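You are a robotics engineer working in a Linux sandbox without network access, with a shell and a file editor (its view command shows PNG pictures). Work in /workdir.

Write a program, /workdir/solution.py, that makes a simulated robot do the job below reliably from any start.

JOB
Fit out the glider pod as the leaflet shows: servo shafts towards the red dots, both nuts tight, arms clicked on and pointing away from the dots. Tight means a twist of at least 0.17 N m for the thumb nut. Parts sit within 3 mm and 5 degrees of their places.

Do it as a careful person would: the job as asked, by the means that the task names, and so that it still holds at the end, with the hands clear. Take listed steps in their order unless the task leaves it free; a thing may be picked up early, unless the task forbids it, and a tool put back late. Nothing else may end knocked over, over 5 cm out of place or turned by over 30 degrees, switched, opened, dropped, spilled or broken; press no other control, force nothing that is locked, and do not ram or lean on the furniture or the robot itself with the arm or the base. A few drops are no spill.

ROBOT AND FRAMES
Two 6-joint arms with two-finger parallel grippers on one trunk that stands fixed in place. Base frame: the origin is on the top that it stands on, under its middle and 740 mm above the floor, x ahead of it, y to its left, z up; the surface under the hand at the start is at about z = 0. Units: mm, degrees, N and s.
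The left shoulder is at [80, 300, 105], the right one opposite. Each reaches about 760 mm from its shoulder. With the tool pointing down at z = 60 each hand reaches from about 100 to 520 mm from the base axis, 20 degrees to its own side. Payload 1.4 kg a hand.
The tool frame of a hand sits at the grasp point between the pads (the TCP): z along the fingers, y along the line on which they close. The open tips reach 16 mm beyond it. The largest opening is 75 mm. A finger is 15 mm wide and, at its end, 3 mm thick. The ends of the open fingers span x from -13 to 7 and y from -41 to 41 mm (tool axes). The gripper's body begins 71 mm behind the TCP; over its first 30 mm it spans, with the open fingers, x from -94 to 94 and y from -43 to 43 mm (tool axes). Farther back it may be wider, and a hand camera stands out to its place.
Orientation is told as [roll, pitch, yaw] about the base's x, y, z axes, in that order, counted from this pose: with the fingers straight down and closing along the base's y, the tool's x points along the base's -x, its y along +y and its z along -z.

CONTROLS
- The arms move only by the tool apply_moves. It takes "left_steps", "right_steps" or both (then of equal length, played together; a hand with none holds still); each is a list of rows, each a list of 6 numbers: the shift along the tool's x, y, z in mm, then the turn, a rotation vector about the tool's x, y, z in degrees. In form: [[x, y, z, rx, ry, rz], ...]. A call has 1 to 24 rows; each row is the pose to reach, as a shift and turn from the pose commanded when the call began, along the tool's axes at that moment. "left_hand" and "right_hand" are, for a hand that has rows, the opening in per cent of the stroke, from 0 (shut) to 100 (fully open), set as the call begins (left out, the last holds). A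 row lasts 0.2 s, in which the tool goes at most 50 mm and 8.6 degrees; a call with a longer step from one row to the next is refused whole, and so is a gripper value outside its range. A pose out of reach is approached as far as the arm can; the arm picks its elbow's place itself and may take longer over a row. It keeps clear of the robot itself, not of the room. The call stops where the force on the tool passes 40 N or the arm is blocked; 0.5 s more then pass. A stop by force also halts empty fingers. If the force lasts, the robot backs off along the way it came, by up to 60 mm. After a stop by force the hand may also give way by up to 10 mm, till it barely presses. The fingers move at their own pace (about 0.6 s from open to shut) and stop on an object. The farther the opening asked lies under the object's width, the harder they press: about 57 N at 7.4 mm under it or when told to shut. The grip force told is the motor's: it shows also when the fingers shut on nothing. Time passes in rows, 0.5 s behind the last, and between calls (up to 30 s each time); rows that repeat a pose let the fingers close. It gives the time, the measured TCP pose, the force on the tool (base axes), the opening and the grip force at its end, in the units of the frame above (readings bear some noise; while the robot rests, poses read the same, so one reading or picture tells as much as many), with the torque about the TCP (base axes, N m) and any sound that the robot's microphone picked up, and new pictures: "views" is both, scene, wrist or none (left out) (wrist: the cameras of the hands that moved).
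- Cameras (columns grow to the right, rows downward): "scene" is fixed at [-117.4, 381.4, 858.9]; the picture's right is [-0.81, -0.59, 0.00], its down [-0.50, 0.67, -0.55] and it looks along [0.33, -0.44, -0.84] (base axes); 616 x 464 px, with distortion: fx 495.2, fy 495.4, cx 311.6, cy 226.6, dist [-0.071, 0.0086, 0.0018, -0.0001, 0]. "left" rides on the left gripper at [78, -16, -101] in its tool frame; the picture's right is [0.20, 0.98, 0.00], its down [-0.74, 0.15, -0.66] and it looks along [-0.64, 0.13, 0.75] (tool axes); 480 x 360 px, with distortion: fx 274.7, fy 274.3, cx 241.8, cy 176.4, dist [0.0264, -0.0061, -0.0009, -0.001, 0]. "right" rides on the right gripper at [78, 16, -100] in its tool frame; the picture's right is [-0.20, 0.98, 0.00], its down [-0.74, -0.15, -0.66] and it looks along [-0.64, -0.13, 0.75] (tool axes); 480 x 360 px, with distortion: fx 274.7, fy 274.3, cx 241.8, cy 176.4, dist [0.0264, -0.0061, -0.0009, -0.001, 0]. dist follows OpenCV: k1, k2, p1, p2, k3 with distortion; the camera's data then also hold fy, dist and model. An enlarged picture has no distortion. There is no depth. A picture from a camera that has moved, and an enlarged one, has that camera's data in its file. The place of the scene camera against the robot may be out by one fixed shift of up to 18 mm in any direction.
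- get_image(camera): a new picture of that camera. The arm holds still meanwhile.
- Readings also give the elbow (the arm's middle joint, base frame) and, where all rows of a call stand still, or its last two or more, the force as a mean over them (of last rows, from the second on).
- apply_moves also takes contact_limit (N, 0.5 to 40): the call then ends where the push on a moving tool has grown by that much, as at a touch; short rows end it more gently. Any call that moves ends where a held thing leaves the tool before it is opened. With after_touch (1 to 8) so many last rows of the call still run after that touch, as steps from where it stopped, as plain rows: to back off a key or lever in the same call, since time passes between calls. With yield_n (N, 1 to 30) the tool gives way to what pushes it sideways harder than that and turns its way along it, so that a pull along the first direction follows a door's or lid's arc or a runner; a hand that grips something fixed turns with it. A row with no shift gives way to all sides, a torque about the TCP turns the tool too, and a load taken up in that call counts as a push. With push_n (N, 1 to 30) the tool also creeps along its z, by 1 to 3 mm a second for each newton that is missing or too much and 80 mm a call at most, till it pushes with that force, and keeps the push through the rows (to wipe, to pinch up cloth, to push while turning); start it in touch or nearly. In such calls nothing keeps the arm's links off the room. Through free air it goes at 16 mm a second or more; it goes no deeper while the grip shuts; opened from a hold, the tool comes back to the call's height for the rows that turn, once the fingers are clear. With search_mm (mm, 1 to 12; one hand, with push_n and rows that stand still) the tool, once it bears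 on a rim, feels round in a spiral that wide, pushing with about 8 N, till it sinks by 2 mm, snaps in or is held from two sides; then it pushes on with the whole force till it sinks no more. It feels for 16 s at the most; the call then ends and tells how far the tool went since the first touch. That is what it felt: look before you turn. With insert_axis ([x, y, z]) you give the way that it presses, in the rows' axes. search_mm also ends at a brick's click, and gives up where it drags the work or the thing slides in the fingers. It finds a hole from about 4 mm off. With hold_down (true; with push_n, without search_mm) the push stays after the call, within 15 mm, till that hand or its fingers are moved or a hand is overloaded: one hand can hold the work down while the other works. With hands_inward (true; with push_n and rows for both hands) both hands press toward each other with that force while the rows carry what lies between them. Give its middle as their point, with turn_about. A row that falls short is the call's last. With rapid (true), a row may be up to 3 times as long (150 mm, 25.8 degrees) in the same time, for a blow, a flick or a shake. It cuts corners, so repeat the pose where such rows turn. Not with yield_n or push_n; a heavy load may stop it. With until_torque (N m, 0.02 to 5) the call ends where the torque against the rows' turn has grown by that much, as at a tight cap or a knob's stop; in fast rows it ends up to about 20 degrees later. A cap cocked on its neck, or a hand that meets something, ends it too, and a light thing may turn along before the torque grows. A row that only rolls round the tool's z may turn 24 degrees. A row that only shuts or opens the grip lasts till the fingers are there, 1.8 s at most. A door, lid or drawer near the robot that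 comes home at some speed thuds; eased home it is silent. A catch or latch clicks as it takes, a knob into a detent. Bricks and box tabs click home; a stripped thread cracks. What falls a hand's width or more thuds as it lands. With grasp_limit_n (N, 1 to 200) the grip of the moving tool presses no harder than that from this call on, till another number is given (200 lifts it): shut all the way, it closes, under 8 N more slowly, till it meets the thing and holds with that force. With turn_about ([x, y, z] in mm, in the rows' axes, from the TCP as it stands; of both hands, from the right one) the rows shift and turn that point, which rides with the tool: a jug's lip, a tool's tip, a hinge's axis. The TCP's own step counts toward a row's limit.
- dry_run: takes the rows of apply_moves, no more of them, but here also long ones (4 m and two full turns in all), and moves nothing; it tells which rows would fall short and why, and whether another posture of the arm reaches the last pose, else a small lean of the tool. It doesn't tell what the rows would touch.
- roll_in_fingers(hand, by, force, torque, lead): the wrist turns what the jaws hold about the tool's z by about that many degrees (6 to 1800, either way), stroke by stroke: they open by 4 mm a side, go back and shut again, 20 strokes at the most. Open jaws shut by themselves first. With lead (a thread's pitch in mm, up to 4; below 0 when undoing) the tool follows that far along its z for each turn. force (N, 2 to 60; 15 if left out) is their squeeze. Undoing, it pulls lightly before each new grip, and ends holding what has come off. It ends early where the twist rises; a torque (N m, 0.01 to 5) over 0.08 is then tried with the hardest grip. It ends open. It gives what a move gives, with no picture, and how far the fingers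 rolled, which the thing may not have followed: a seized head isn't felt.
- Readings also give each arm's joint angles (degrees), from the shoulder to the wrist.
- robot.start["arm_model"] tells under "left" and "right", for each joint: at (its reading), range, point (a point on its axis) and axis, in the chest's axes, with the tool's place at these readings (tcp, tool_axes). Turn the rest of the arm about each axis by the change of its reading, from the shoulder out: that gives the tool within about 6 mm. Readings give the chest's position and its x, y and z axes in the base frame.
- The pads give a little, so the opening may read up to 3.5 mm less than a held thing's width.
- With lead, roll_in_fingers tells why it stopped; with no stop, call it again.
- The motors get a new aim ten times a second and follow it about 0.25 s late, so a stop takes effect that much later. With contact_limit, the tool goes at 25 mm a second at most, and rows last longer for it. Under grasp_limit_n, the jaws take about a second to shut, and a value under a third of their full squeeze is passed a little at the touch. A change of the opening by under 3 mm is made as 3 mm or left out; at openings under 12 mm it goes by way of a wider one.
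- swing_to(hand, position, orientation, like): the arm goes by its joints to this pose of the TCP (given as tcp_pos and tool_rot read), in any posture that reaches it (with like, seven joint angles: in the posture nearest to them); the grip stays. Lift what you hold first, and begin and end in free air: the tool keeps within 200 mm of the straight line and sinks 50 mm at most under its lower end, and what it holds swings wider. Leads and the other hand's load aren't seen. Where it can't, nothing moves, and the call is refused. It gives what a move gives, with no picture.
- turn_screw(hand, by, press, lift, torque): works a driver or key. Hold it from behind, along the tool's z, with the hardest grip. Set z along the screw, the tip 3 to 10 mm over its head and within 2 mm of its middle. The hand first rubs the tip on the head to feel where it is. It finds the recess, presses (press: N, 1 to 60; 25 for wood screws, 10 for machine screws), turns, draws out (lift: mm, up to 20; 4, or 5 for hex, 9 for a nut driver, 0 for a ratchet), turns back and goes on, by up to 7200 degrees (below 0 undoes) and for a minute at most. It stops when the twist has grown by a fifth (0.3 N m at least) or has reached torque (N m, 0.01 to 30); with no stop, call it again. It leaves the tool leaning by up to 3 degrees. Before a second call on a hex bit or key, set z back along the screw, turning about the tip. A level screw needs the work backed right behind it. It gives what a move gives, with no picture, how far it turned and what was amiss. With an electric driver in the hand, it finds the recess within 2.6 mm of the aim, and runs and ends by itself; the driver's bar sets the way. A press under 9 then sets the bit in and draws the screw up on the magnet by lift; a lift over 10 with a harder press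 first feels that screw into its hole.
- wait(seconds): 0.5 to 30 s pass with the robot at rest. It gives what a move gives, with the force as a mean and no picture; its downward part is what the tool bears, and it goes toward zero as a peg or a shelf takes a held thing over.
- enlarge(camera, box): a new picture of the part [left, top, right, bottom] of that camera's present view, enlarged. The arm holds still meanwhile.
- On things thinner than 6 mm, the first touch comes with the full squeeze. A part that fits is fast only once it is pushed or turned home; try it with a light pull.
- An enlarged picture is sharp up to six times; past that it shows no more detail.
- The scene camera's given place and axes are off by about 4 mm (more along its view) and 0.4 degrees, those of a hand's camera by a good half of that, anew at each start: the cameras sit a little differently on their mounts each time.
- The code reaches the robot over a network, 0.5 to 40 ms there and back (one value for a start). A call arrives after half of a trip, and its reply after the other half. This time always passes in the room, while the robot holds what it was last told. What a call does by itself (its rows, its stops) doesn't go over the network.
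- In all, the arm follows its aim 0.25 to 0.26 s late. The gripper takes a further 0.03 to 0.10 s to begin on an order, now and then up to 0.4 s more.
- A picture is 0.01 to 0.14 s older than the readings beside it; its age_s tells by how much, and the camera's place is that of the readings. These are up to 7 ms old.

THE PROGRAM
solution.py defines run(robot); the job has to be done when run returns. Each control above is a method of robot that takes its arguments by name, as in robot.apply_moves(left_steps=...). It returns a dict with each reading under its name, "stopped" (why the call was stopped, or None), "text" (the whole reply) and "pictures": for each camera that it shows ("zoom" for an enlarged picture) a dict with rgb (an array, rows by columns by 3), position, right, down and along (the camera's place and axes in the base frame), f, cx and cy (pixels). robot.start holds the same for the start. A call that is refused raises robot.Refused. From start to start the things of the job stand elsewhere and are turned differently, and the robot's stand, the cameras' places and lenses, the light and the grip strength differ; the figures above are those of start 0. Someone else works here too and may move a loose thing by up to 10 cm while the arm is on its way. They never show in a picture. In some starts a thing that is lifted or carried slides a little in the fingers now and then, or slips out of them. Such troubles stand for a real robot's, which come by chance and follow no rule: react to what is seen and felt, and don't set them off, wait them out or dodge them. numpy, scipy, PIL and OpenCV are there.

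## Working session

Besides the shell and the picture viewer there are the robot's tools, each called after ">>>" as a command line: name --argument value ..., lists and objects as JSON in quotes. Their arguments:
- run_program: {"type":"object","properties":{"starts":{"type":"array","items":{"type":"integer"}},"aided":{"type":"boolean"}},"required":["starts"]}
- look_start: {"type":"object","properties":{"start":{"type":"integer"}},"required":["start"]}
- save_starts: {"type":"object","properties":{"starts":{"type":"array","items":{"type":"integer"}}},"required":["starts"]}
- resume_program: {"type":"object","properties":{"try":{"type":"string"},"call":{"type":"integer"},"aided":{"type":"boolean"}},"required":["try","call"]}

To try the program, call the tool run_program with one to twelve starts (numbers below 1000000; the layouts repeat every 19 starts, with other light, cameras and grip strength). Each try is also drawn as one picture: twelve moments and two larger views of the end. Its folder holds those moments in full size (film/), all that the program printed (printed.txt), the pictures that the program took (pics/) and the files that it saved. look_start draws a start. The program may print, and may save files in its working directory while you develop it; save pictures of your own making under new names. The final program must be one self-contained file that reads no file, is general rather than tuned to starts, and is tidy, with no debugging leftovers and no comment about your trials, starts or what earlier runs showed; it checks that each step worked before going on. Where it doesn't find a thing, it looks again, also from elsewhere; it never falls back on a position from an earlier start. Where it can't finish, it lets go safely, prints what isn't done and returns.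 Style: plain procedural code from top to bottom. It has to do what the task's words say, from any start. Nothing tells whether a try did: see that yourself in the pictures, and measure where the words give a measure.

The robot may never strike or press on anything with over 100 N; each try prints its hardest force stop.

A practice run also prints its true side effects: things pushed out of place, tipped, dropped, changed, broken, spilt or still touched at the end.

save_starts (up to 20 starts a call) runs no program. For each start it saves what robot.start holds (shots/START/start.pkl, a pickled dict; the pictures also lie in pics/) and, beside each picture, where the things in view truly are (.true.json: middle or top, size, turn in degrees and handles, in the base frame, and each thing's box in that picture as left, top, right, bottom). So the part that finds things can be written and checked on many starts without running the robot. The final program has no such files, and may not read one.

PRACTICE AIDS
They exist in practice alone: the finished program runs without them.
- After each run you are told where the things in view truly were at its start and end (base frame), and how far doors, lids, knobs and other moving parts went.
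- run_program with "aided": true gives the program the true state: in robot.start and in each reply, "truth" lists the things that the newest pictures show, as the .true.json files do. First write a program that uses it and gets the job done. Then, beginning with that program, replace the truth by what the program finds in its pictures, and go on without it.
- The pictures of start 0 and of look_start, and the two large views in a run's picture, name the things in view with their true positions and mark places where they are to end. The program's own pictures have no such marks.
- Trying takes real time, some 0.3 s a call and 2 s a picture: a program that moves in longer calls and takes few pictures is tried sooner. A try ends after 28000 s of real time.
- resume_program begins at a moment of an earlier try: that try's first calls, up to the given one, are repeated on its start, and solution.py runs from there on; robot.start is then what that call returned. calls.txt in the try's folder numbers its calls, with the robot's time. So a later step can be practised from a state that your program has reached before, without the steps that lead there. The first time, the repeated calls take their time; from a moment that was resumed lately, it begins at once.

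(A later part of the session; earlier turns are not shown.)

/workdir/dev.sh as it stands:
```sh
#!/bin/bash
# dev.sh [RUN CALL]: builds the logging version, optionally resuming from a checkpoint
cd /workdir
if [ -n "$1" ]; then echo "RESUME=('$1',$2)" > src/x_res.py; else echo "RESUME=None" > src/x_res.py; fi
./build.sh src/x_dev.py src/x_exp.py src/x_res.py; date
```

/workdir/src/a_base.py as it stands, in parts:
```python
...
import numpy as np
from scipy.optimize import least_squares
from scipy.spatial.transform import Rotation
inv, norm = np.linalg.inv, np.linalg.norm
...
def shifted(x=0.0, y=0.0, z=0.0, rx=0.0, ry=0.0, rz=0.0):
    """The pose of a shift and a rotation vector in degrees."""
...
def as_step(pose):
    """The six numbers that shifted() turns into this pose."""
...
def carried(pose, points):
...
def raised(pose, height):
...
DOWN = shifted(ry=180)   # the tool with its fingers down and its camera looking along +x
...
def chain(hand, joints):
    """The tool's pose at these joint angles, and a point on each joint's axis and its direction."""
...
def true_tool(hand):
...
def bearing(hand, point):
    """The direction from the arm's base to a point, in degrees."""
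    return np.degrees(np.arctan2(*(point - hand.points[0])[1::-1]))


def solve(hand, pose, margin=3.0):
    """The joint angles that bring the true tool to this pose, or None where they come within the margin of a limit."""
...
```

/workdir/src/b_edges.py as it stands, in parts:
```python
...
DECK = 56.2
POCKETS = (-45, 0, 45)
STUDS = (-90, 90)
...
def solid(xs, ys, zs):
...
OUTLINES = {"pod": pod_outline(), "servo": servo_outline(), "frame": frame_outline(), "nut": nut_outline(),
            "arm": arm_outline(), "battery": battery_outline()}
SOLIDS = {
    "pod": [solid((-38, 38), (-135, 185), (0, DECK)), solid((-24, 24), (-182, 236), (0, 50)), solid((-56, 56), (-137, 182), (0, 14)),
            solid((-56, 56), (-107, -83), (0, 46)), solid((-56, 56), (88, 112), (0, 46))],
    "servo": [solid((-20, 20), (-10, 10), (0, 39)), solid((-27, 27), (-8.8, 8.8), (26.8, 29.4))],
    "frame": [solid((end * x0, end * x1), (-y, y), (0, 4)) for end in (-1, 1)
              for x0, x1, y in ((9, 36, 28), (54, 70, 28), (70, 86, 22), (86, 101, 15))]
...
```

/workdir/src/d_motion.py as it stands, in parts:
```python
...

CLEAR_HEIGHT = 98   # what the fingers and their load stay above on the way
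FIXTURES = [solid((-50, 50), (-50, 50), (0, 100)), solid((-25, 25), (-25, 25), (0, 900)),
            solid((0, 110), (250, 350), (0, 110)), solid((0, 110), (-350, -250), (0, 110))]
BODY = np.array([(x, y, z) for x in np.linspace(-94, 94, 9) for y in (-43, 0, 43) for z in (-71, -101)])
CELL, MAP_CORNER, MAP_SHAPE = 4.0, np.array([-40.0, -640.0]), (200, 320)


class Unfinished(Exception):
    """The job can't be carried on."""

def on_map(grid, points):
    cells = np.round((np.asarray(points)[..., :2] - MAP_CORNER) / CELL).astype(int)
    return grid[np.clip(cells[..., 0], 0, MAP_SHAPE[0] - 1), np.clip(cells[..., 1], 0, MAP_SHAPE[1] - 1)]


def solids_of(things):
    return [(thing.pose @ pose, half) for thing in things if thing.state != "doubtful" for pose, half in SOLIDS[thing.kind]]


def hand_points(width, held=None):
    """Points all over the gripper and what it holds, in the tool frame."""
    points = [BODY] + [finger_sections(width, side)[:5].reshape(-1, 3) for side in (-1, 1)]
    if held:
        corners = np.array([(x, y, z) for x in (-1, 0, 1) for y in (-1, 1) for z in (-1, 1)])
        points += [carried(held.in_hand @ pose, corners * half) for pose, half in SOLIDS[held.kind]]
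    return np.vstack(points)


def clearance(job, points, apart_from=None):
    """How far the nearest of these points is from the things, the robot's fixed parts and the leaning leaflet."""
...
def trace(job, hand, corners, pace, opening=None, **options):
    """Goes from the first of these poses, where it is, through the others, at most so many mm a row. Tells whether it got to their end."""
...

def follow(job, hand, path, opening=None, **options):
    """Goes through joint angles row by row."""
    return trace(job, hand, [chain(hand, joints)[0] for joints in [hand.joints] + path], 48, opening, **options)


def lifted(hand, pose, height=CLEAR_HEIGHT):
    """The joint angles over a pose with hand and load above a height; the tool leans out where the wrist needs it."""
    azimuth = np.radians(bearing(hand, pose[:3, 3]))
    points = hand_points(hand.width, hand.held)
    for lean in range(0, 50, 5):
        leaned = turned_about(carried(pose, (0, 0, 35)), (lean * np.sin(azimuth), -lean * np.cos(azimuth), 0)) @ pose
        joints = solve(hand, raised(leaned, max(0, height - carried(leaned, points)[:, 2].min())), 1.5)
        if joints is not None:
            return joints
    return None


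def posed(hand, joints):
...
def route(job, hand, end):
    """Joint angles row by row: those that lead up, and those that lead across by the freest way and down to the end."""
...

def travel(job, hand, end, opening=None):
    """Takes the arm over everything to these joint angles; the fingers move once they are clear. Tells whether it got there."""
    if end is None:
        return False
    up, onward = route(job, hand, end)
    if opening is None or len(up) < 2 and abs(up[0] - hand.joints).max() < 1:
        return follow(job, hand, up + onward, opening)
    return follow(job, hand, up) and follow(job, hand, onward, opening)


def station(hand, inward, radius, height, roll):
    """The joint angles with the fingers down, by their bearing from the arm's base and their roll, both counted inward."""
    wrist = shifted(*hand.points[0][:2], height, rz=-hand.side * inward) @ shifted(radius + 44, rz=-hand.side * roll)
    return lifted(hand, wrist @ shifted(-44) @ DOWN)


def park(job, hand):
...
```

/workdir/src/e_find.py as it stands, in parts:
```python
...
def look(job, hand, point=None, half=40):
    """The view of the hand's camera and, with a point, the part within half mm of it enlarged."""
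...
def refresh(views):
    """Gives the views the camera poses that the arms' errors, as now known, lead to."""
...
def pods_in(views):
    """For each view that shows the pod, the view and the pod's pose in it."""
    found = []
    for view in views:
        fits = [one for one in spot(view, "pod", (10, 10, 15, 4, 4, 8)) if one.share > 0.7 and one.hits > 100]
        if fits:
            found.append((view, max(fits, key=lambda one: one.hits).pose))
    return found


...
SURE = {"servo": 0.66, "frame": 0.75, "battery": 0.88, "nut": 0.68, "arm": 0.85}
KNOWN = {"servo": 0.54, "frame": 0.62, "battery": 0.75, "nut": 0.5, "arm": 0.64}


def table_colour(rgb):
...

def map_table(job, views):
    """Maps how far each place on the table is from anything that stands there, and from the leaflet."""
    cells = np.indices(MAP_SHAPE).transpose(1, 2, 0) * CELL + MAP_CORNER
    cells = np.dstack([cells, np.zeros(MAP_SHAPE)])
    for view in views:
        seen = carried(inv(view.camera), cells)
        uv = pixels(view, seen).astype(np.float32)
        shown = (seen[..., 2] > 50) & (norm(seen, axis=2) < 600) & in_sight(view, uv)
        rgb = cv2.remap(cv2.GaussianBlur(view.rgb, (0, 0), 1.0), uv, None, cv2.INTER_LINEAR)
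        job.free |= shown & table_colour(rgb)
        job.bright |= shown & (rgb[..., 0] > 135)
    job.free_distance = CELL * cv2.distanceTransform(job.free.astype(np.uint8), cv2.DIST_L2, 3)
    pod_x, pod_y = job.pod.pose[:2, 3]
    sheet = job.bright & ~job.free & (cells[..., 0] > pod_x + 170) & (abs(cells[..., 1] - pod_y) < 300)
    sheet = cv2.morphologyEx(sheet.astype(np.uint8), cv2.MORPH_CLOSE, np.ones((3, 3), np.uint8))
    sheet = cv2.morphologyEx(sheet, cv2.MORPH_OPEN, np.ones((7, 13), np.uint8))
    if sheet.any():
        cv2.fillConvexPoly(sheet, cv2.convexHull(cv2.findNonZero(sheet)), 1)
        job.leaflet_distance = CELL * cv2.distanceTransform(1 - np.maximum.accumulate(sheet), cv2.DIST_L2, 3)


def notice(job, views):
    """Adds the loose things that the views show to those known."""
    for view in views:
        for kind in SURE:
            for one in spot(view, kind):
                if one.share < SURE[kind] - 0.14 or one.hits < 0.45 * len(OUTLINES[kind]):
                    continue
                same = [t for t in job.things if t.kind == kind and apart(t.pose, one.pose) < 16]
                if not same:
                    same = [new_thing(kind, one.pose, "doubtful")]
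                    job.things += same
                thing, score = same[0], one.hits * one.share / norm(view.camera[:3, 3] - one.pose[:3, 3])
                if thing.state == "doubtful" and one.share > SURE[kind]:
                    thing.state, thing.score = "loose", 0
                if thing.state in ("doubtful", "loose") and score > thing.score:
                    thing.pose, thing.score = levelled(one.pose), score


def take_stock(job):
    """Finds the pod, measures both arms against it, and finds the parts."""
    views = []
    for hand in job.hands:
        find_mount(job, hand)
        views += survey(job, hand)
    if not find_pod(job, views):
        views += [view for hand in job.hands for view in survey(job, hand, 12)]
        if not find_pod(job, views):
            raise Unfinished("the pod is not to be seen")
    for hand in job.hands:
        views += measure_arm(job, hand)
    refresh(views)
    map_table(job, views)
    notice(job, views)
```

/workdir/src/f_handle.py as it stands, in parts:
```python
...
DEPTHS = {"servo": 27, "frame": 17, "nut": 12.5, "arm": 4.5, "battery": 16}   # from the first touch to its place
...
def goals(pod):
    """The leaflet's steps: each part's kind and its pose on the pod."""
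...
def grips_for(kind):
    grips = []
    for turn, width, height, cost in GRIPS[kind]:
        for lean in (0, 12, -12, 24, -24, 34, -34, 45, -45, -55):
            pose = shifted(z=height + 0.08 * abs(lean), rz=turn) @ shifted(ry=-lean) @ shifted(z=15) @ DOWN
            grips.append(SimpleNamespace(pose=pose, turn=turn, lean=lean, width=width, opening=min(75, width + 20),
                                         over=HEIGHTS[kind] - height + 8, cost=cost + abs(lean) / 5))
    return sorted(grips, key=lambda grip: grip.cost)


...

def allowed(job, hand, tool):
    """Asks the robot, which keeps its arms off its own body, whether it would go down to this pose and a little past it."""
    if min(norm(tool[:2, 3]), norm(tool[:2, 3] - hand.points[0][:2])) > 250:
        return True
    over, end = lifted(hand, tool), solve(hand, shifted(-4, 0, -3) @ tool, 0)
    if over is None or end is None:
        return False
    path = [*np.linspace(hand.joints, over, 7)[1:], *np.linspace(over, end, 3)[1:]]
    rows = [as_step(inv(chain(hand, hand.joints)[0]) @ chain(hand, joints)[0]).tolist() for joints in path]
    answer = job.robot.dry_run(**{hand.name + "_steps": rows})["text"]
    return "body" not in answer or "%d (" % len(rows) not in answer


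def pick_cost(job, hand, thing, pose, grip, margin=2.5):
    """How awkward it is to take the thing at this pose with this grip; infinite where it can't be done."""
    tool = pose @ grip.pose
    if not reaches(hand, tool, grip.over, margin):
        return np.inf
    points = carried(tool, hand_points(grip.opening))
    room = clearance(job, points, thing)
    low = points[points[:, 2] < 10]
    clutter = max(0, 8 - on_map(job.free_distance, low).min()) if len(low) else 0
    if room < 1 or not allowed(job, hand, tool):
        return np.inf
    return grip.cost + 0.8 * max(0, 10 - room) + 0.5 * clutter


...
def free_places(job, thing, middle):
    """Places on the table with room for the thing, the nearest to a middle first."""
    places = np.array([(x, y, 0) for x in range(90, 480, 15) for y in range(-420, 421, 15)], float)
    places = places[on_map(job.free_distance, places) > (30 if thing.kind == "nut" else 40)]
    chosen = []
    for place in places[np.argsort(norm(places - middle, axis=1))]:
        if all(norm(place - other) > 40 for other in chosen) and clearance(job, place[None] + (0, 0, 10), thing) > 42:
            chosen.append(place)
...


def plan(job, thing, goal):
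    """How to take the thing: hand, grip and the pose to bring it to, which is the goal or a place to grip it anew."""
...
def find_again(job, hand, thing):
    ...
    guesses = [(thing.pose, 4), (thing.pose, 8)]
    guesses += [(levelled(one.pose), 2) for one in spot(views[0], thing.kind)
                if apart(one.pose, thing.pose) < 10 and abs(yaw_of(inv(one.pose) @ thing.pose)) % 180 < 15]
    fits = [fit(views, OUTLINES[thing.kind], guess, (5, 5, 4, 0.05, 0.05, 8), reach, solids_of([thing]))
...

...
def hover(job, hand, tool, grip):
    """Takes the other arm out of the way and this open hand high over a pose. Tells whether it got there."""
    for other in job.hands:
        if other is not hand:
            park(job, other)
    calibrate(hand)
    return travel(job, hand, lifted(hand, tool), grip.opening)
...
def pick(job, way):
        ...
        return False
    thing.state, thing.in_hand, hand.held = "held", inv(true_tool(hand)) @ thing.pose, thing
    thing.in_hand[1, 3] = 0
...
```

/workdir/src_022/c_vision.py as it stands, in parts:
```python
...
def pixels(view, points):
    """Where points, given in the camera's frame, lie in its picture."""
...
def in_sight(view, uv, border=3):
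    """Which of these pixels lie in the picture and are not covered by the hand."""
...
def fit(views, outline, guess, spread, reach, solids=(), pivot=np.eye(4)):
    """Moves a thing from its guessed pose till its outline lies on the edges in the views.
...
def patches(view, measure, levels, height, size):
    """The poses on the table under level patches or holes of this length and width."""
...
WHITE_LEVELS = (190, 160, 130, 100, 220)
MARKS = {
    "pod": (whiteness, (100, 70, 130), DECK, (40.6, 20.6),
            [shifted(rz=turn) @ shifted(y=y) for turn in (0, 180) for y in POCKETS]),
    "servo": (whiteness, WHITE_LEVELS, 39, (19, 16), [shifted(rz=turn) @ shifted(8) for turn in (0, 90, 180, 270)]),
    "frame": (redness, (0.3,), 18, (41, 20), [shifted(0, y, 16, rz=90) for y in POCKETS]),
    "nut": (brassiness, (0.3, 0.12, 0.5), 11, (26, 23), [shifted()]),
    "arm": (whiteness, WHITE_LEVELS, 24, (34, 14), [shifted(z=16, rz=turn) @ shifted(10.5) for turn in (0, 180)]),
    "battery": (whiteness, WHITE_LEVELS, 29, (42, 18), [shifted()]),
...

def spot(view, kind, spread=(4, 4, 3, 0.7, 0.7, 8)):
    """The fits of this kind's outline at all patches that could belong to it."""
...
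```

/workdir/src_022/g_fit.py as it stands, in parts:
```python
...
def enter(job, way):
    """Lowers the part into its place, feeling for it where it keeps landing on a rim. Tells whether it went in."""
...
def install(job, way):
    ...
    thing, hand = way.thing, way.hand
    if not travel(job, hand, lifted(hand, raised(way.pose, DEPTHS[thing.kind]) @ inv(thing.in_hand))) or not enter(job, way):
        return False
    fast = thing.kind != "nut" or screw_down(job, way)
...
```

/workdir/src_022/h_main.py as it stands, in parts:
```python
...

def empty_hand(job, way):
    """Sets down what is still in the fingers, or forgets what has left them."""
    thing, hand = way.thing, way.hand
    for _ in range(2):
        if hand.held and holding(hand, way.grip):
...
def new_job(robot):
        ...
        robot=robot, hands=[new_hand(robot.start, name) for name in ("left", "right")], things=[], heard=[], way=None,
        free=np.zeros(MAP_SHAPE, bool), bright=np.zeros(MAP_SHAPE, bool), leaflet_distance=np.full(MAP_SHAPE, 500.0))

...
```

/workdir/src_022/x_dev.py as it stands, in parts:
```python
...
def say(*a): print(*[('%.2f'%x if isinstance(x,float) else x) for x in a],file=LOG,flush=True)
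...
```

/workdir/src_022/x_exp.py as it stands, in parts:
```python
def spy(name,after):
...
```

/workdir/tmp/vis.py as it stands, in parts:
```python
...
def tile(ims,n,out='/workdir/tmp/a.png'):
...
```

View /workdir/tmp/a.png

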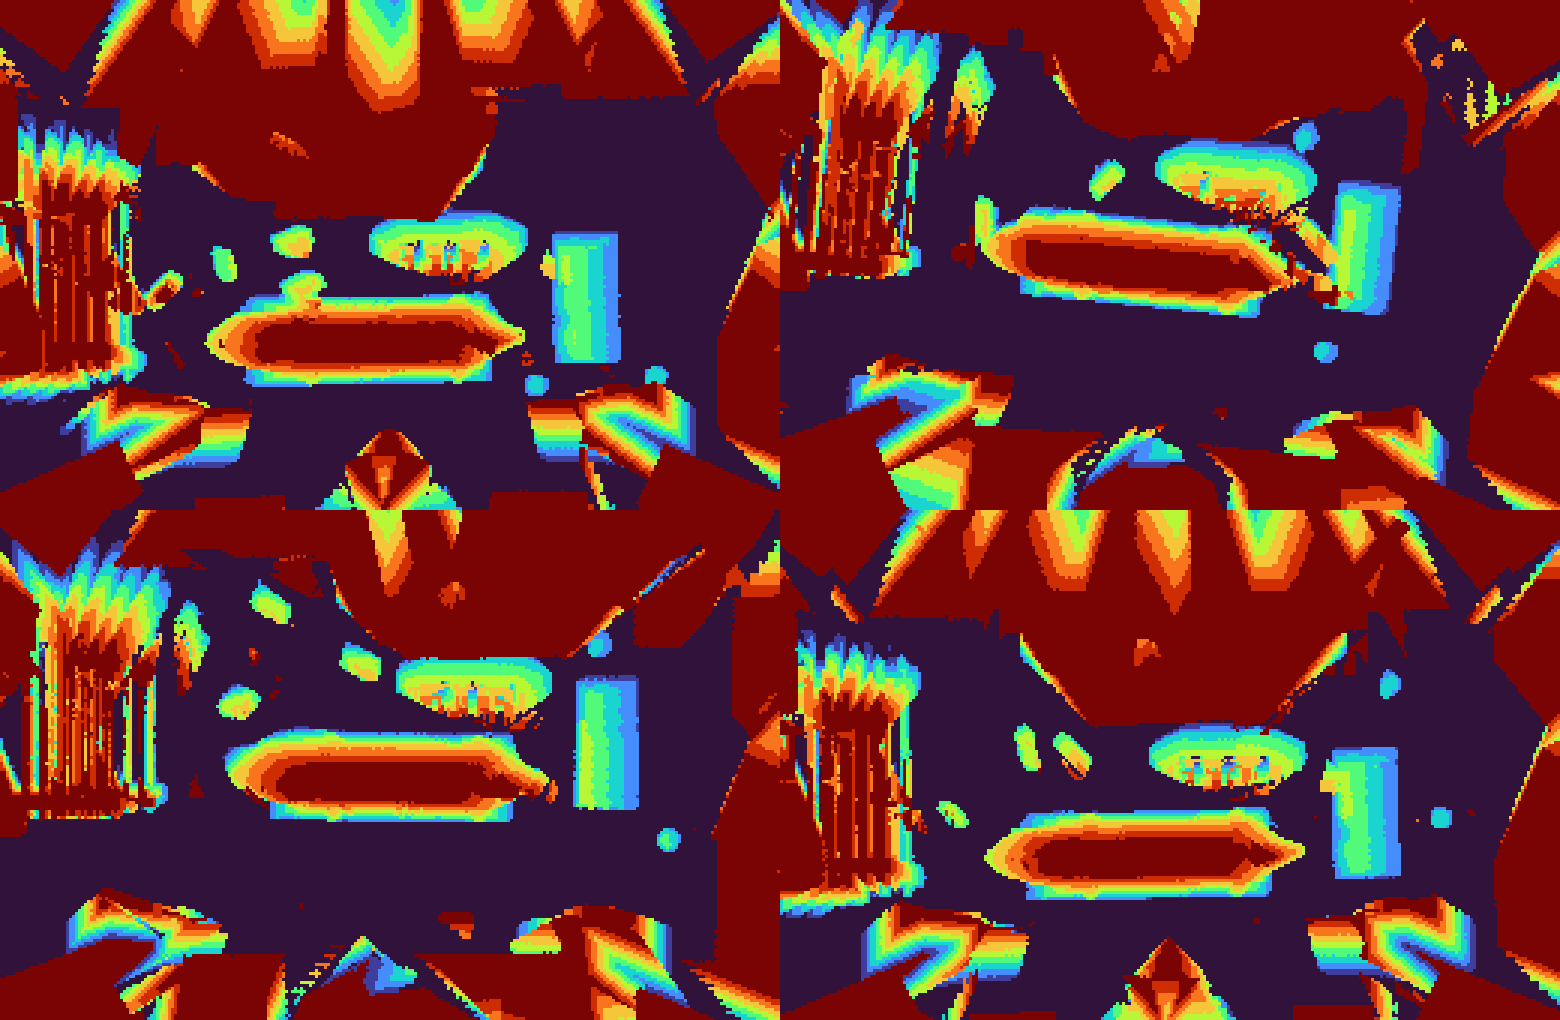

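```bash
cd /workdir && cat > tmp/ed.py <<'E'
def sub(f,a,b):
    f='/workdir/src/'+f;s=open(f).read(); assert s.count(a)==1,(f,s.count(a),a); open(f,'w').write(s.replace(a,b))
def cut(f,a,z,b):
    f='/workdir/src/'+f;s=open(f).read(); i=s.index(a); j=s.index(z,i+1) if z else len(s); open(f,'w').write(s[:i]+b+s[j:])
E
cd tmp && python - <<'E'
from ed import *
sub('a_base.py',"from scipy.optimize","from scipy.ndimage import maximum_filter1d\nfrom scipy.optimize")
sub('a_base.py',"return np.degrees(np.arctan2(*(point - hand.points[0])[1::-1]))","return np.degrees(np.arctan2(point[1] - hand.points[0, 1], point[0] - hand.points[0, 0]))")
sub('d_motion.py',"CLEAR_HEIGHT = 98   # what the fingers and their load stay above on the way\n","CLEAR_HEIGHT = 98   # over everything on the table but the leaflet\n")
sub('d_motion.py','''np.array([-40.0, -640.0]), (200, 320)
''','''np.array([-40.0, -640.0]), (200, 320)
LEVELS = np.arange(0, 90, 10)
BOX = np.array([(x, y, z) for x in (-1, 0, 1) for y in (-1, 1) for z in (-1, 1)])
''')
cut('d_motion.py','def on_map','def solids_of','''def cells_of(points):
    return np.round((np.asarray(points)[..., :2] - MAP_CORNER) / CELL).astype(np.int32)


def on_map(grid, points):
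    cells = np.clip(cells_of(points), 0, np.array(MAP_SHAPE) - 1)
    return grid[cells[..., 0], cells[..., 1]]


def footprint(pose, half):
    """The cells of the map under a solid."""
    corners = cv2.convexHull(np.ascontiguousarray(cells_of(carried(pose, BOX * half))[:, ::-1]))
    return cv2.fillConvexPoly(np.zeros(MAP_SHAPE, np.uint8), corners, 1) > 0


def widened(grid, margin):
    return cv2.dilate(grid, cv2.getStructuringElement(cv2.MORPH_ELLIPSE, (2 * round(margin / CELL) + 1,) * 2))


''')
sub('d_motion.py','''        corners = np.array([(x, y, z) for x in (-1, 0, 1) for y in (-1, 1) for z in (-1, 1)])
        points += [carried(held.in_hand @ pose, corners * half)''','''        points += [carried(held.in_hand @ pose, BOX * half)''')
cut('d_motion.py','def follow','def lifted','''def follow(job, hand, path, opening=None, pace=48, **options):
    """Goes through joint angles row by row."""
    return trace(job, hand, [chain(hand, joints)[0] for joints in [hand.joints] + path], pace, opening, **options)


def passable(job, hand, path):
    """Asks the robot, which keeps its arms off itself and off each other, whether it would go through these joint angles."""
    picked = [path[k] for k in np.unique(np.linspace(0, len(path) - 1, 24).round().astype(int))]
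    rows = [as_step(inv(chain(hand, hand.joints)[0]) @ chain(hand, joints)[0]).tolist() for joints in picked]
    return "fall short" not in job.robot.dry_run(**{hand.name + "_steps": rows})["text"]


''')
cut('d_motion.py','def travel','def station','''def terrain(job):
    """The least height at which a load passes each place."""
    heights = job.heights
    for pose, half in FIXTURES + solids_of(thing for thing in job.things if thing.state != "held"):
        heights = np.maximum(heights, footprint(pose, half) * carried(pose, BOX * half)[:, 2].max())
    return widened(heights, 16) + 15


def tracks(hand, heights, start, end):
    """Level tracks from one place to another, each by way of a third; short ones over the bare table come first."""
    price, found = 0.2 + np.clip((widened(heights, 16) - 20) / 45, 0, 1), []
    for turn in range(-40, 101, 5):
        for radius in range(200, 501, 30):
            corners = np.array([start, carried(shifted(*hand.points[0], rz=-hand.side * turn), (radius, 0, 0))[:2], end])
            lengths = np.r_[0, np.cumsum(norm(np.diff(corners, axis=0), axis=1))]
            along = np.linspace(0, lengths[-1], int(lengths[-1] / 18) + 2)
            track = np.array([np.interp(along, lengths, values) for values in corners.T]).T
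            found.append((on_map(price, track).mean() * lengths[-1], track))
    return [track for _, track in sorted(found, key=lambda one: one[0])]


def low_route(job, hand, end):
    """Joint angles row by row that take a load to the end as low as may be, where a fall would do no harm; or None."""
    heights, points = terrain(job), hand_points(hand.width, hand.held)
    ranked = tracks(hand, heights, true_tool(hand)[:2, 3], posed(hand, end)[:2, 3])
    for track in (ranked[k] for k in (0, 2, 5, 10, 20, 40)):
        poses = [posed(hand, joints) for joints in np.linspace(hand.joints, end, len(track))]
        poses = [shifted(*place, rz=bearing(hand, place) - bearing(hand, pose[:3, 3])) @ shifted(*-pose[:3, 3]) @ pose
                 for pose, place in zip(poses, track)]
        needs = [(on_map(heights, there) - there[:, 2]).max() for there in (carried(pose, points) for pose in poses)]
        path = [lifted(hand, raised(pose, need), 0) for pose, need in zip(poses, maximum_filter1d(needs, 3))] + [end]
        if all(joints is not None and clearance(job, carried(posed(hand, joints), points)) > 6 for joints in path[:-1]):
            if passable(job, hand, path):
                return path
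    return None


def travel(job, hand, end, opening=None):
    """Takes the arm to these joint angles; the fingers move once they are clear. Tells whether it got there."""
    if end is None:
        return False
    low = hand.held and low_route(job, hand, end)
    if low:
        return follow(job, hand, low, pace=24)
    up, onward = route(job, hand, end)
    if opening is None or len(up) < 2 and abs(up[0] - hand.joints).max() < 1:
        return follow(job, hand, up + onward, opening)
    return follow(job, hand, up) and follow(job, hand, onward, opening)


''')
cut('e_find.py','def map_table','    pod_x, pod_y','''def map_table(job, views):
    """Maps how high things stand on the table, which is where no view sees through to it, and where the leaflet is."""
    cells = np.indices(MAP_SHAPE).transpose(1, 2, 0) * CELL + MAP_CORNER
    for view in views:
        rgb = cv2.GaussianBlur(view.rgb, (0, 0), 1.0)
        table = cv2.erode(table_colour(rgb).astype(np.uint8), np.ones((7, 7), np.uint8))
        for k, level in enumerate(LEVELS):
            seen = carried(inv(view.camera), np.dstack([cells, np.full(MAP_SHAPE, level)]))
            uv = pixels(view, seen).astype(np.float32)
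            shown = (seen[..., 2] > 50) & (norm(seen, axis=2) < 600) & in_sight(view, uv)
            job.shown[k] |= shown
            job.clear[k] |= shown & (cv2.remap(table, uv, None, cv2.INTER_NEAREST) > 0)
            if not level:
                job.bright |= shown & (cv2.remap(rgb, uv, None, cv2.INTER_LINEAR)[..., 0] > 135)
    filled = job.shown & ~job.clear
    filled[3:] = np.logical_and.accumulate(filled[3:])   # nothing floats higher than this
    set_heights(job, np.where(job.shown[0], (filled * (LEVELS[:, None, None] + 5.0)).max(0), LEVELS[-1] + 5))
''')
sub('e_find.py','job.bright & ~job.free &','job.bright & filled[0] &')
sub('e_find.py','def map_table','''def set_heights(job, heights):
    job.heights = heights
    job.free_distance = CELL * cv2.distanceTransform((heights == 0).astype(np.uint8), cv2.DIST_L2, 3) + 3


def strike_off(job, thing):
    """Takes a thing that has left its place off the map."""
    under = np.any([footprint(thing.pose @ pose, half + 12) for pose, half in SOLIDS[thing.kind]], 0)
    set_heights(job, np.where(under, np.minimum(job.heights, thing.pose[2, 3] * (thing.pose[2, 3] > 9)), job.heights))


def map_table''')
sub('h_main.py','''        free=np.zeros(MAP_SHAPE, bool), bright=''','''        shown=np.zeros((len(LEVELS), *MAP_SHAPE), bool), clear=np.zeros((len(LEVELS), *MAP_SHAPE), bool),
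        bright=''')
cut('f_handle.py','def allowed','def pick_cost','''def allowed(job, hand, tool):
    """Tells whether the robot would take the tool down to this pose and a little past it, with its other arm out of the way."""
    if min(norm(tool[:2, 3] - place) for place in [(0, 0)] + [one.points[0, :2] for one in job.hands]) > 240:
        return True
    park_other(job, hand)
    over, end = lifted(hand, tool), solve(hand, shifted(-4, 0, -3) @ tool, 0)
    return over is not None and end is not None and passable(
        job, hand, [*np.linspace(hand.joints, over, 7)[1:], *np.linspace(over, end, 4)[1:]])


''')
sub('f_handle.py','''    for other in job.hands:
        if other is not hand:
            park(job, other)
    calibrate''','''    park_other(job, hand)
    calibrate''')
sub('f_handle.py','''    thing.state, thing.in_hand, hand.held =''','''    strike_off(job, thing)
    thing.state, thing.in_hand, hand.held =''')
sub('f_handle.py','''    if room < 1 or not allowed(job, hand, tool):''','''    if room < 1 or carried(tool, BODY)[:, 2].min() < 0 or not allowed(job, hand, tool):''')
open('/workdir/src/d_motion.py','a').write('''

def park_other(job, hand):
    park(job, job.hands[hand is job.hands[0]])
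''')
E
tail -12 ../src/d_motion.py
```

```text
    wrist = shifted(*hand.points[0][:2], height, rz=-hand.side * inward) @ shifted(radius + 44, rz=-hand.side * roll)
    return lifted(hand, wrist @ shifted(-44) @ DOWN)


def park(job, hand):
    end = station(hand, -25, 190, 145, 0)
    if end is not None and abs(hand.joints - end).max() > 8:
        travel(job, hand, end)


def park_other(job, hand):
    park(job, job.hands[hand is job.hands[0]])
```

```bash
cd /workdir/tmp && python - <<'E'
from ed import *
sub('e_find.py',"cv2.DIST_L2, 3) + 3","cv2.DIST_L2, 3)")
sub('f_handle.py',"clutter = max(0, 8 - on_map","clutter = max(0, 5 - on_map")
sub('f_handle.py','(30 if thing.kind == "nut" else 40)','(27 if thing.kind == "nut" else 37)')
sub('c_vision.py','''    "frame": (redness, (0.3,), 18, (41, 20), [shifted(0, y, 16, rz=90) for y in POCKETS]),''','''    "frame": (redness, (0.3,), 2, (41, 20), [shifted(0, y, rz=90) for y in POCKETS]),''')
sub('c_vision.py','''    "arm": (whiteness, WHITE_LEVELS, 24, (34, 14), [shifted(z=16, rz=turn) @ shifted(10.5) for turn in (0, 180)]),''','''    "arm": (whiteness, WHITE_LEVELS, 8, (34, 14), [shifted(rz=turn) @ shifted(10.5) for turn in (0, 180)]),''')
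cut('c_vision.py','def spot',None,'''def spot(view, kind, floor=0, spread=(4, 4, 3, 0.7, 0.7, 8)):
    """The fits of this kind's outline at all patches that could belong to it, standing at the height of the floor."""
    measure, levels, height, size, offsets = MARKS[kind]
    found = []
    for patch in patches(view, measure, levels, floor + height, size):
        fits = [fit([view], OUTLINES[kind], guess, spread, 4, [(guess @ pose, half) for pose, half in SOLIDS[kind]])
                for guess in (raised(patch @ offset, floor) for offset in offsets)]
        found.append(max(fits, key=lambda one: one.hits * one.share))
    return found
''')
sub('e_find.py','spot(view, "pod", (10,','spot(view, "pod", 0, (10,')
sub('e_find.py','''KNOWN = {"servo": 0.54, "frame": 0.62, "battery": 0.75, "nut": 0.5, "arm": 0.64}
''','''KNOWN = {"servo": 0.54, "frame": 0.62, "battery": 0.75, "nut": 0.5, "arm": 0.64}
RESTS = {"frame": 16, "arm": 16}   # the height of the holders that these wait on
''')
cut('e_find.py','def notice','                if one.share < SURE','''def spot_anywhere(job, view, kind):
    """The fits of this kind on its holder and, where the map shows nothing that could bear it, on the table."""
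    if kind not in RESTS:
        return spot(view, kind)
    return [one for floor in (RESTS[kind], 0) for one in spot(view, kind, floor)
            if (on_map(job.heights, one.pose[:3, 3]) > 10) == (floor > 0) or kind == "frame" and floor]


def notice(job, views):
    """Adds the loose things that the views show to those known."""
    for view in views:
        for kind in SURE:
            for one in spot_anywhere(job, view, kind):
''')
sub('e_find.py','def take_stock','''def look_around(job, hand, point):
    """Looks from several sides for what has got away from this point."""
    for roll in (0, 70, -70):
        tool = shifted(*point[:2], 135, rz=bearing(hand, point) + roll) @ shifted(-40) @ DOWN
        if travel(job, hand, lifted(hand, tool), opening=4):
            notice(job, look(job, hand))


def take_stock''')
sub('f_handle.py','for one in spot(views[0], thing.kind)\n','for one in spot_anywhere(job, views[0], thing.kind)\n')
sub('h_main.py','''        empty_hand(job, way)
    raise''','''        empty_hand(job, way)
        if not any(thing is way.thing for thing in job.things):
            look_around(job, way.hand, way.thing.pose[:3, 3])
    raise''')
open('/workdir/src/x_exp.py','a').write('''
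spy('low_route',lambda p,job,h,end: say('  low', None if p is None else ' '.join('%d'%carried(posed(h,j),hand_points(h.width,h.held))[:,2].min() for j in p)))
spy('look_around',lambda r,job,h,p: say('  around',p,[(t.kind+'?'*(t.state=='doubtful'),*np.round(t.pose[:3,3]).astype(int).tolist()) for t in job.things if t.state!='fitted']))
''')
E
cat > t_low.py <<'E'
from lib0 import *
import sys,glob,time
class Rb:
    def dry_run(s,**k): return {'text':''}
park_other=lambda job,hand: None
ims=[]
for r in sys.argv[1:]:
    V,F,_=pickle.load(open(f'/workdir/runs/{r}/views.pkl','rb'))
    job,_=pickle.load(open(sorted(glob.glob(f'/workdir/runs/{r}/ck_*.pkl'),key=lambda s:int(s.split('_')[-1][:-4]))[0],'rb'))
    n=min(f['view'] for f in F if f['who']=='find_again')
    views=[v[0] for v in V[:n] if len(v)==1];job.robot=Rb()
    for v in views: v.hand=job.hands[v.hand=='right'];v.rgb=v.rgb.astype(np.float32)
    job.shown=np.zeros((len(LEVELS),*MAP_SHAPE),bool);job.clear=job.shown.copy();job.things=[job.pod]
    refresh(views);map_table(job,views);t0=time.time();notice(job,views)
    print(r,'%.0fs'%(time.time()-t0),[(t.kind[0]+'?'*(t.state=='doubtful'),*np.round(t.pose[:3,3]).astype(int).tolist()) for t in job.things])
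    im=cv2.resize(cv2.applyColorMap((job.heights*3).astype(np.uint8),cv2.COLORMAP_TURBO)[...,::-1],None,fx=3,fy=3,interpolation=0)
    for kind,goal in goals(job.pod.pose):
        for _ in range(2):
            t0=time.time();ways=[w for w in (plan(job,t,goal) for t in job.things if t.kind==kind and t.state=='loose') if w]
            if not ways: print('  none',kind);break
            w=min(ways,key=lambda w:w.cost);h,t=w.hand,w.thing;t1=time.time()
            h.joints=solve(h,raised(t.pose@w.grip.pose,w.grip.over+2),0);h.read=chain(h,h.joints)[0];h.width=w.grip.width
            strike_off(job,t);t.state,t.in_hand,h.held='held',inv(w.grip.pose),t
            end=lifted(h,raised(w.pose,DEPTHS[kind])@w.grip.pose) if w.final else solve(h,raised(w.pose@w.grip.pose,w.grip.over),.5)
            p=low_route(job,h,end)
            print('  ',kind[0],h.name[0],w.grip.lean,w.final,'%.0f %.1f'%(t1-t0,time.time()-t1),None if p is None else ' '.join('%d'%carried(posed(h,j),hand_points(h.width,t))[:,2].min() for j in p))
            if p: cv2.polylines(im,[np.array([cells_of(posed(h,j)[:3,3])[::-1]*3 for j in p])],False,(255,255,255),1)
            t.pose,t.state,h.held=w.pose,'fitted' if w.final else 'loose',None
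            if w.final: break
    ims.append(im[:170*3,90:290*3][::-1,::-1])
tile(ims,2)
E
OMP_NUM_THREADS=1 python t_low.py 024_start112 024_start116
```

```text
024_start112 7s [('p', 185, 3, 0), ('s', 250, 300, 2), ('s', 316, 127, 1), ('b', 285, 217, 4), ('s', 256, 114, 0), ('n', 123, -199, 1), ('n', 137, -359, 0), ('a', 250, -241, 18), ('a', 197, -242, 18), ('f', 317, -80, 17), ('a', 303, -239, 16)]
   s l 0 True 1 0.1 15 15 15 15 18 38 48 57 70 89 100 100 99 99 100 100 97
   s l 0 True 1 0.1 20 47 60 60 60 60 59 59 59 59 14 14 14 14 14 14 39 69 89 99 99 100 100 100 97
   s l 0 False 0 0.0 80 79 14 14 14 14 14 33
   s l 0 True 0 0.0 14 14 59 89 99 99 100 100 100 97
   f r 0 True 0 0.0 32 32 32 68 89 99 99 99 99 99 99 97Traceback (most recent call last):
  File "/workdir/tmp/t_low.py", line 19, in <module>
    t0=time.time();ways=[w for w in (plan(job,t,goal) for t in job.things if t.kind==kind and t.state=='loose') if w]
                                    ^^^^^^^^^^^^^^^^^^^^^^^^^^^^^^^^^^^^^^^^^^^^^^^^^^^^^^^^^^^^^^^^^^^^^^^^^^^
  File "/workdir/tmp/t_low.py", line 19, in <genexpr>
    t0=time.time();ways=[w for w in (plan(job,t,goal) for t in job.things if t.kind==kind and t.state=='loose') if w]
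                                     ~~~~^^^^^^^^^^^^
  File "<string>", line 1053, in plan
  File "<string>", line 1022, in pick_cost
  File "<string>", line 1007, in allowed
  File "<string>", line 720, in park_other
  File "<string>", line 716, in park
  File "<string>", line 703, in travel
  File "<string>", line 601, in follow
  File "<string>", line 584, in trace
  File "<string>", line 565, in act
AttributeError: 'Rb' object has no attribute 'apply_moves'
```

View /workdir/tmp/a.png

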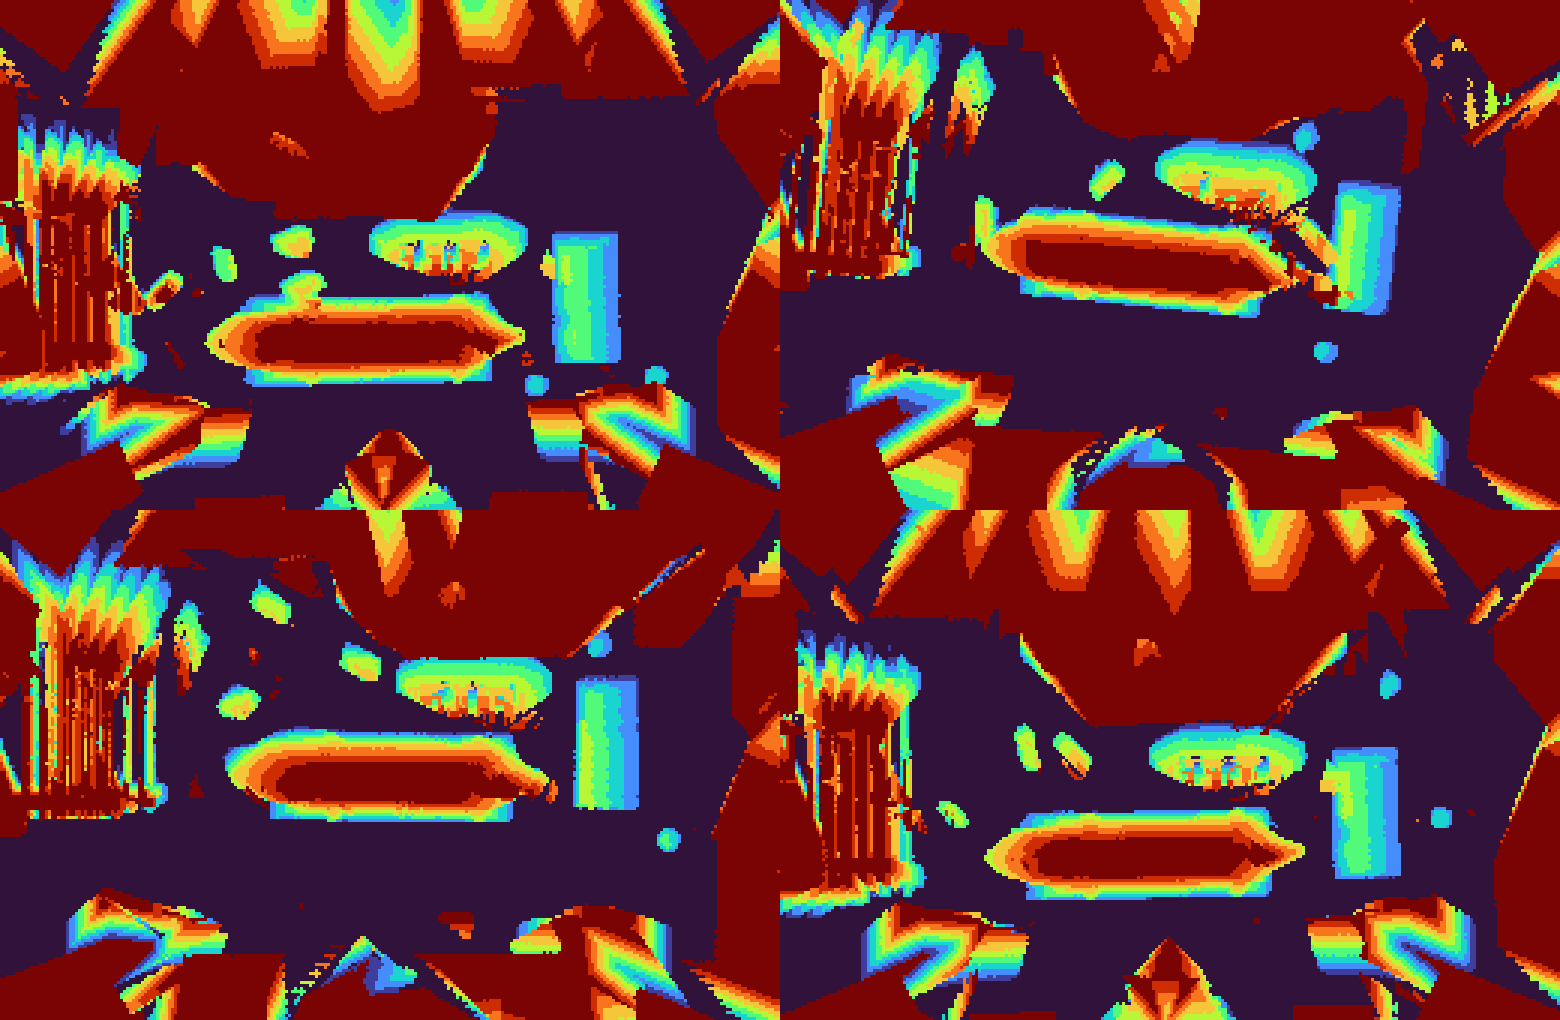

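```bash
cd /workdir/tmp && python - <<'E'
from ed import *
sub('b_edges.py','''solid((-56, 56), (88, 112), (0, 46))],''','''solid((-56, 56), (88, 112), (0, 46))]
    + [solid((-2.5, 2.5), (y - 2.5, y + 2.5), (DECK, DECK + 18.5)) for y in STUDS],''')
sub('b_edges.py','''solid((-27, 27), (-8.8, 8.8), (26.8, 29.4))],''','''solid((-27, 27), (-8.8, 8.8), (26.8, 29.4)),
              solid((8.5, 11.5), (-1.5, 1.5), (39, 45))],''')
sub('e_find.py','"""Takes a thing that has left its place off the map."""','"""Takes a thing off the map, leaving what it rested on."""')
sub('e_find.py','''LEVELS[-1] + 5))
''','''LEVELS[-1] + 5))
    strike_off(job, job.pod)   # its solids tell its shape better
''')
sub('g_fit.py','''    if not travel(job, hand, lifted(hand, raised(way.pose, DEPTHS[thing.kind]) @ inv(thing.in_hand))) or not enter(job, way):
''','''    over = lifted(hand, raised(way.pose, DEPTHS[thing.kind] + 14) @ inv(thing.in_hand), 0)
    if not travel(job, hand, over) or not enter(job, way):
''')
s=open('t_low.py').read().replace("park_other=lambda job,hand: None","import lib0;lib0.park_other=lambda job,hand: None").replace("lifted(h,raised(w.pose,DEPTHS[kind])@w.grip.pose)","lifted(h,raised(w.pose,DEPTHS[kind]+14)@w.grip.pose,0)")
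s=s.replace("tile(ims,2)","tile([cv2.resize(i,None,fx=.7,fy=.7,interpolation=cv2.INTER_AREA) for i in ims],2)")
open('t_low.py','w').write(s)
E
OMP_NUM_THREADS=1 python t_low.py 024_start112 024_start116
```

```text
024_start112 6s [('p', 185, 3, 0), ('s', 250, 300, 2), ('s', 316, 127, 1), ('b', 285, 217, 4), ('s', 256, 114, 0), ('n', 123, -199, 1), ('n', 137, -359, 0), ('a', 250, -241, 18), ('a', 197, -242, 18), ('f', 317, -80, 17), ('a', 303, -239, 16)]
   s l 0 True 1 0.1 14 15 14 14 17 39 49 59 71 71 71 71 71 71 71 71 70
   s l 0 True 1 0.1 20 47 60 60 60 60 59 59 59 59 14 14 14 14 14 14 28 44 71 71 71 71 71 71 70
   s l 0 False 0 0.0 61 60 14 14 14 14 14 33
   s l 0 True 0 0.0 14 14 28 71 71 71 71 71 71 70
   f r 0 True 0 0.1 32 32 60 60 73 83 89 89 89 89 88 88
   n l 0 False 3 0.1 52 52 51 47 35 26 16
   n r 0 True 3 0.0 39 56 71 71 77 89 89 89 88
   n r -34 False 2 0.7 None
   n l 0 True 1 1.9 None
   a r 0 True 0 0.1 60 60 58 58 58 71 71 83 90 90 90 90 90 89
   a r 0 True 0 0.1 66 66 66 66 56 32 32 32 32 32 32 32 64 71 82 89 89 89 89
   a r -12 True 0 0.1 50 49 59 59 59 58 58 32 32 39 39 39 39 39 39 32 71 76 88 89 89 89 89 89
   b l 0 True 0 0.0 29 71 71 71 71 71 71 71 70
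024_start116 5s [('p', 285, 11, 0), ('b', 535, 256, 1), ('s', 346, 248, 0), ('s', 395, 82, 1), ('n', 168, -209, -2), ('s', 319, -191, 4), ('n', 457, -184, -3), ('a', 318, -239, 17), ('a', 371, -245, 16), ('a', 267, -233, 16), ('f', 406, -87, 17)]
   s r 0 True 1 0.1 65 64 71 71 71 89 89 89 89 89 89 70
   s l 0 True 1 0.1 65 65 65 64 28 28 15 15 54 61 71 71 71 71 71 71 71 71 71 68
   s l 0 False 0 0.1 59 69 69 87 87 89 89 89 89 89 71 71 61 24
   s l 0 True 0 0.0 34 34 29 71 71 83 83 83 83 70
   f r 0 True 0 0.1 38 60 71 73 89 89 89 89 89 89 88
   n r 0 True 2 0.1 15 14 14 39 65 71 71 77 89 89 89 88
   n r 0 False 1 0.1 67 67 67 67 55 32 32 32 32 32 32 32 32 32 32 16
   n l 0 True 1 0.0 29 53 77 83 85 89 89 89 88
   a r 0 True 0 0.1 60 59 59 58 58 64 64 64 70 83 83 89 89 89 89
   a r 0 True 0 0.1 50 50 32 32 32 32 32 32 54 54 54 32 70 76 82 89 89 89 89
   a r 12 True 0 0.4 80 80 80 80 79 59 28 15 15 15 15 15 35 44 44 44 44 44 50 71 89 95 95 95 95 89 89
   b l 12 True 0 0.1 59 59 23 15 15 15 15 15 14 26 68 70 70 71 71 71 70
```

```bash
cd /workdir/tmp && python - <<'E'
from ed import *
sub('d_motion.py',"return widened(heights, 16) + 15","return widened(heights, 12) + 14")
sub('d_motion.py',"int(lengths[-1] / 18) + 2","int(lengths[-1] / 14) + 2")
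E
OMP_NUM_THREADS=1 python t_low.py 024_start130 | cut -c1-130; cd .. && ./dev.sh
```

```text
024_start130 6s [('p', 281, -26, 0), ('s', 505, 160, 1), ('s', 377, 199, 1), ('b', 482, 262, 1), ('b?', 397, 412, -6), ('s', 431, 
   s r 12 True 1 0.1 14 21 37 37 37 26 68 68 69 69 70 70 70 70 70 70
   s l 12 True 0 0.1 14 14 14 14 14 14 25 24 56 56 56 56 29 48 69 69 69 68 69 69 70 70 70 70
   s r 45 True 0 0.1 71 70 66 31 14 16 15 15 14 15 24 30 30 31 62 63 67 67 69 70 71 71 70
   f r 0 True 0 0.1 30 30 86 87 87 87 87 87 87 87 87 88 87 88
   n r 0 True 2 0.1 14 14 14 14 14 14 17 31 31 31 27 34 34 38 52 70 70 76 88 88 88 88 88
   n r 0 True 1 0.1 67 67 67 54 54 30 30 30 30 30 30 30 30 30 30 30 30 30 30 30 30 30 30 38 71 76 82 84 88 88 88 88
   a r 0 True 0 0.1 52 52 52 32 30 30 30 30 30 30 53 53 53 53 30 69 81 82 88 88 88 89
   a r 0 True 0 0.1 45 45 39 39 35 30 30 30 30 30 30 30 30 30 30 63 69 75 87 87 88 88 88 89
   a r 0 True 0 0.1 45 45 39 39 57 57 57 57 30 30 30 30 30 30 30 30 30 30 30 30 30 30 30 69 75 87 87 87 88 88 88 89
   b l 0 True 0 0.1 56 56 56 56 56 13 13 13 13 13 13 13 27 27 70 70 70 70 70 70 70 70
1547 solution.py
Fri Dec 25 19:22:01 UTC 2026
```

```bash
cd /workdir/tmp && python - <<'E'
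from ed import *
sub('f_handle.py',"for lean in (0, 12, -12, 24, -24, 34, -34, 45, -45, -55):",'for lean in [0, 12, -12, 24, -24, 34] + [-34, -45] * (kind == "nut"):')
open('/workdir/src/x_exp.py','a').write('''
_passable=passable
def passable(job,hand,path):
    r=_passable(job,hand,path)
    if not r and sys._getframe(1).f_code.co_name=='low_route': say('  impassable')
    return r
''')
E
cd .. && ./dev.sh
```

```text
1553 solution.py
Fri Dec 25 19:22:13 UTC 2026
```

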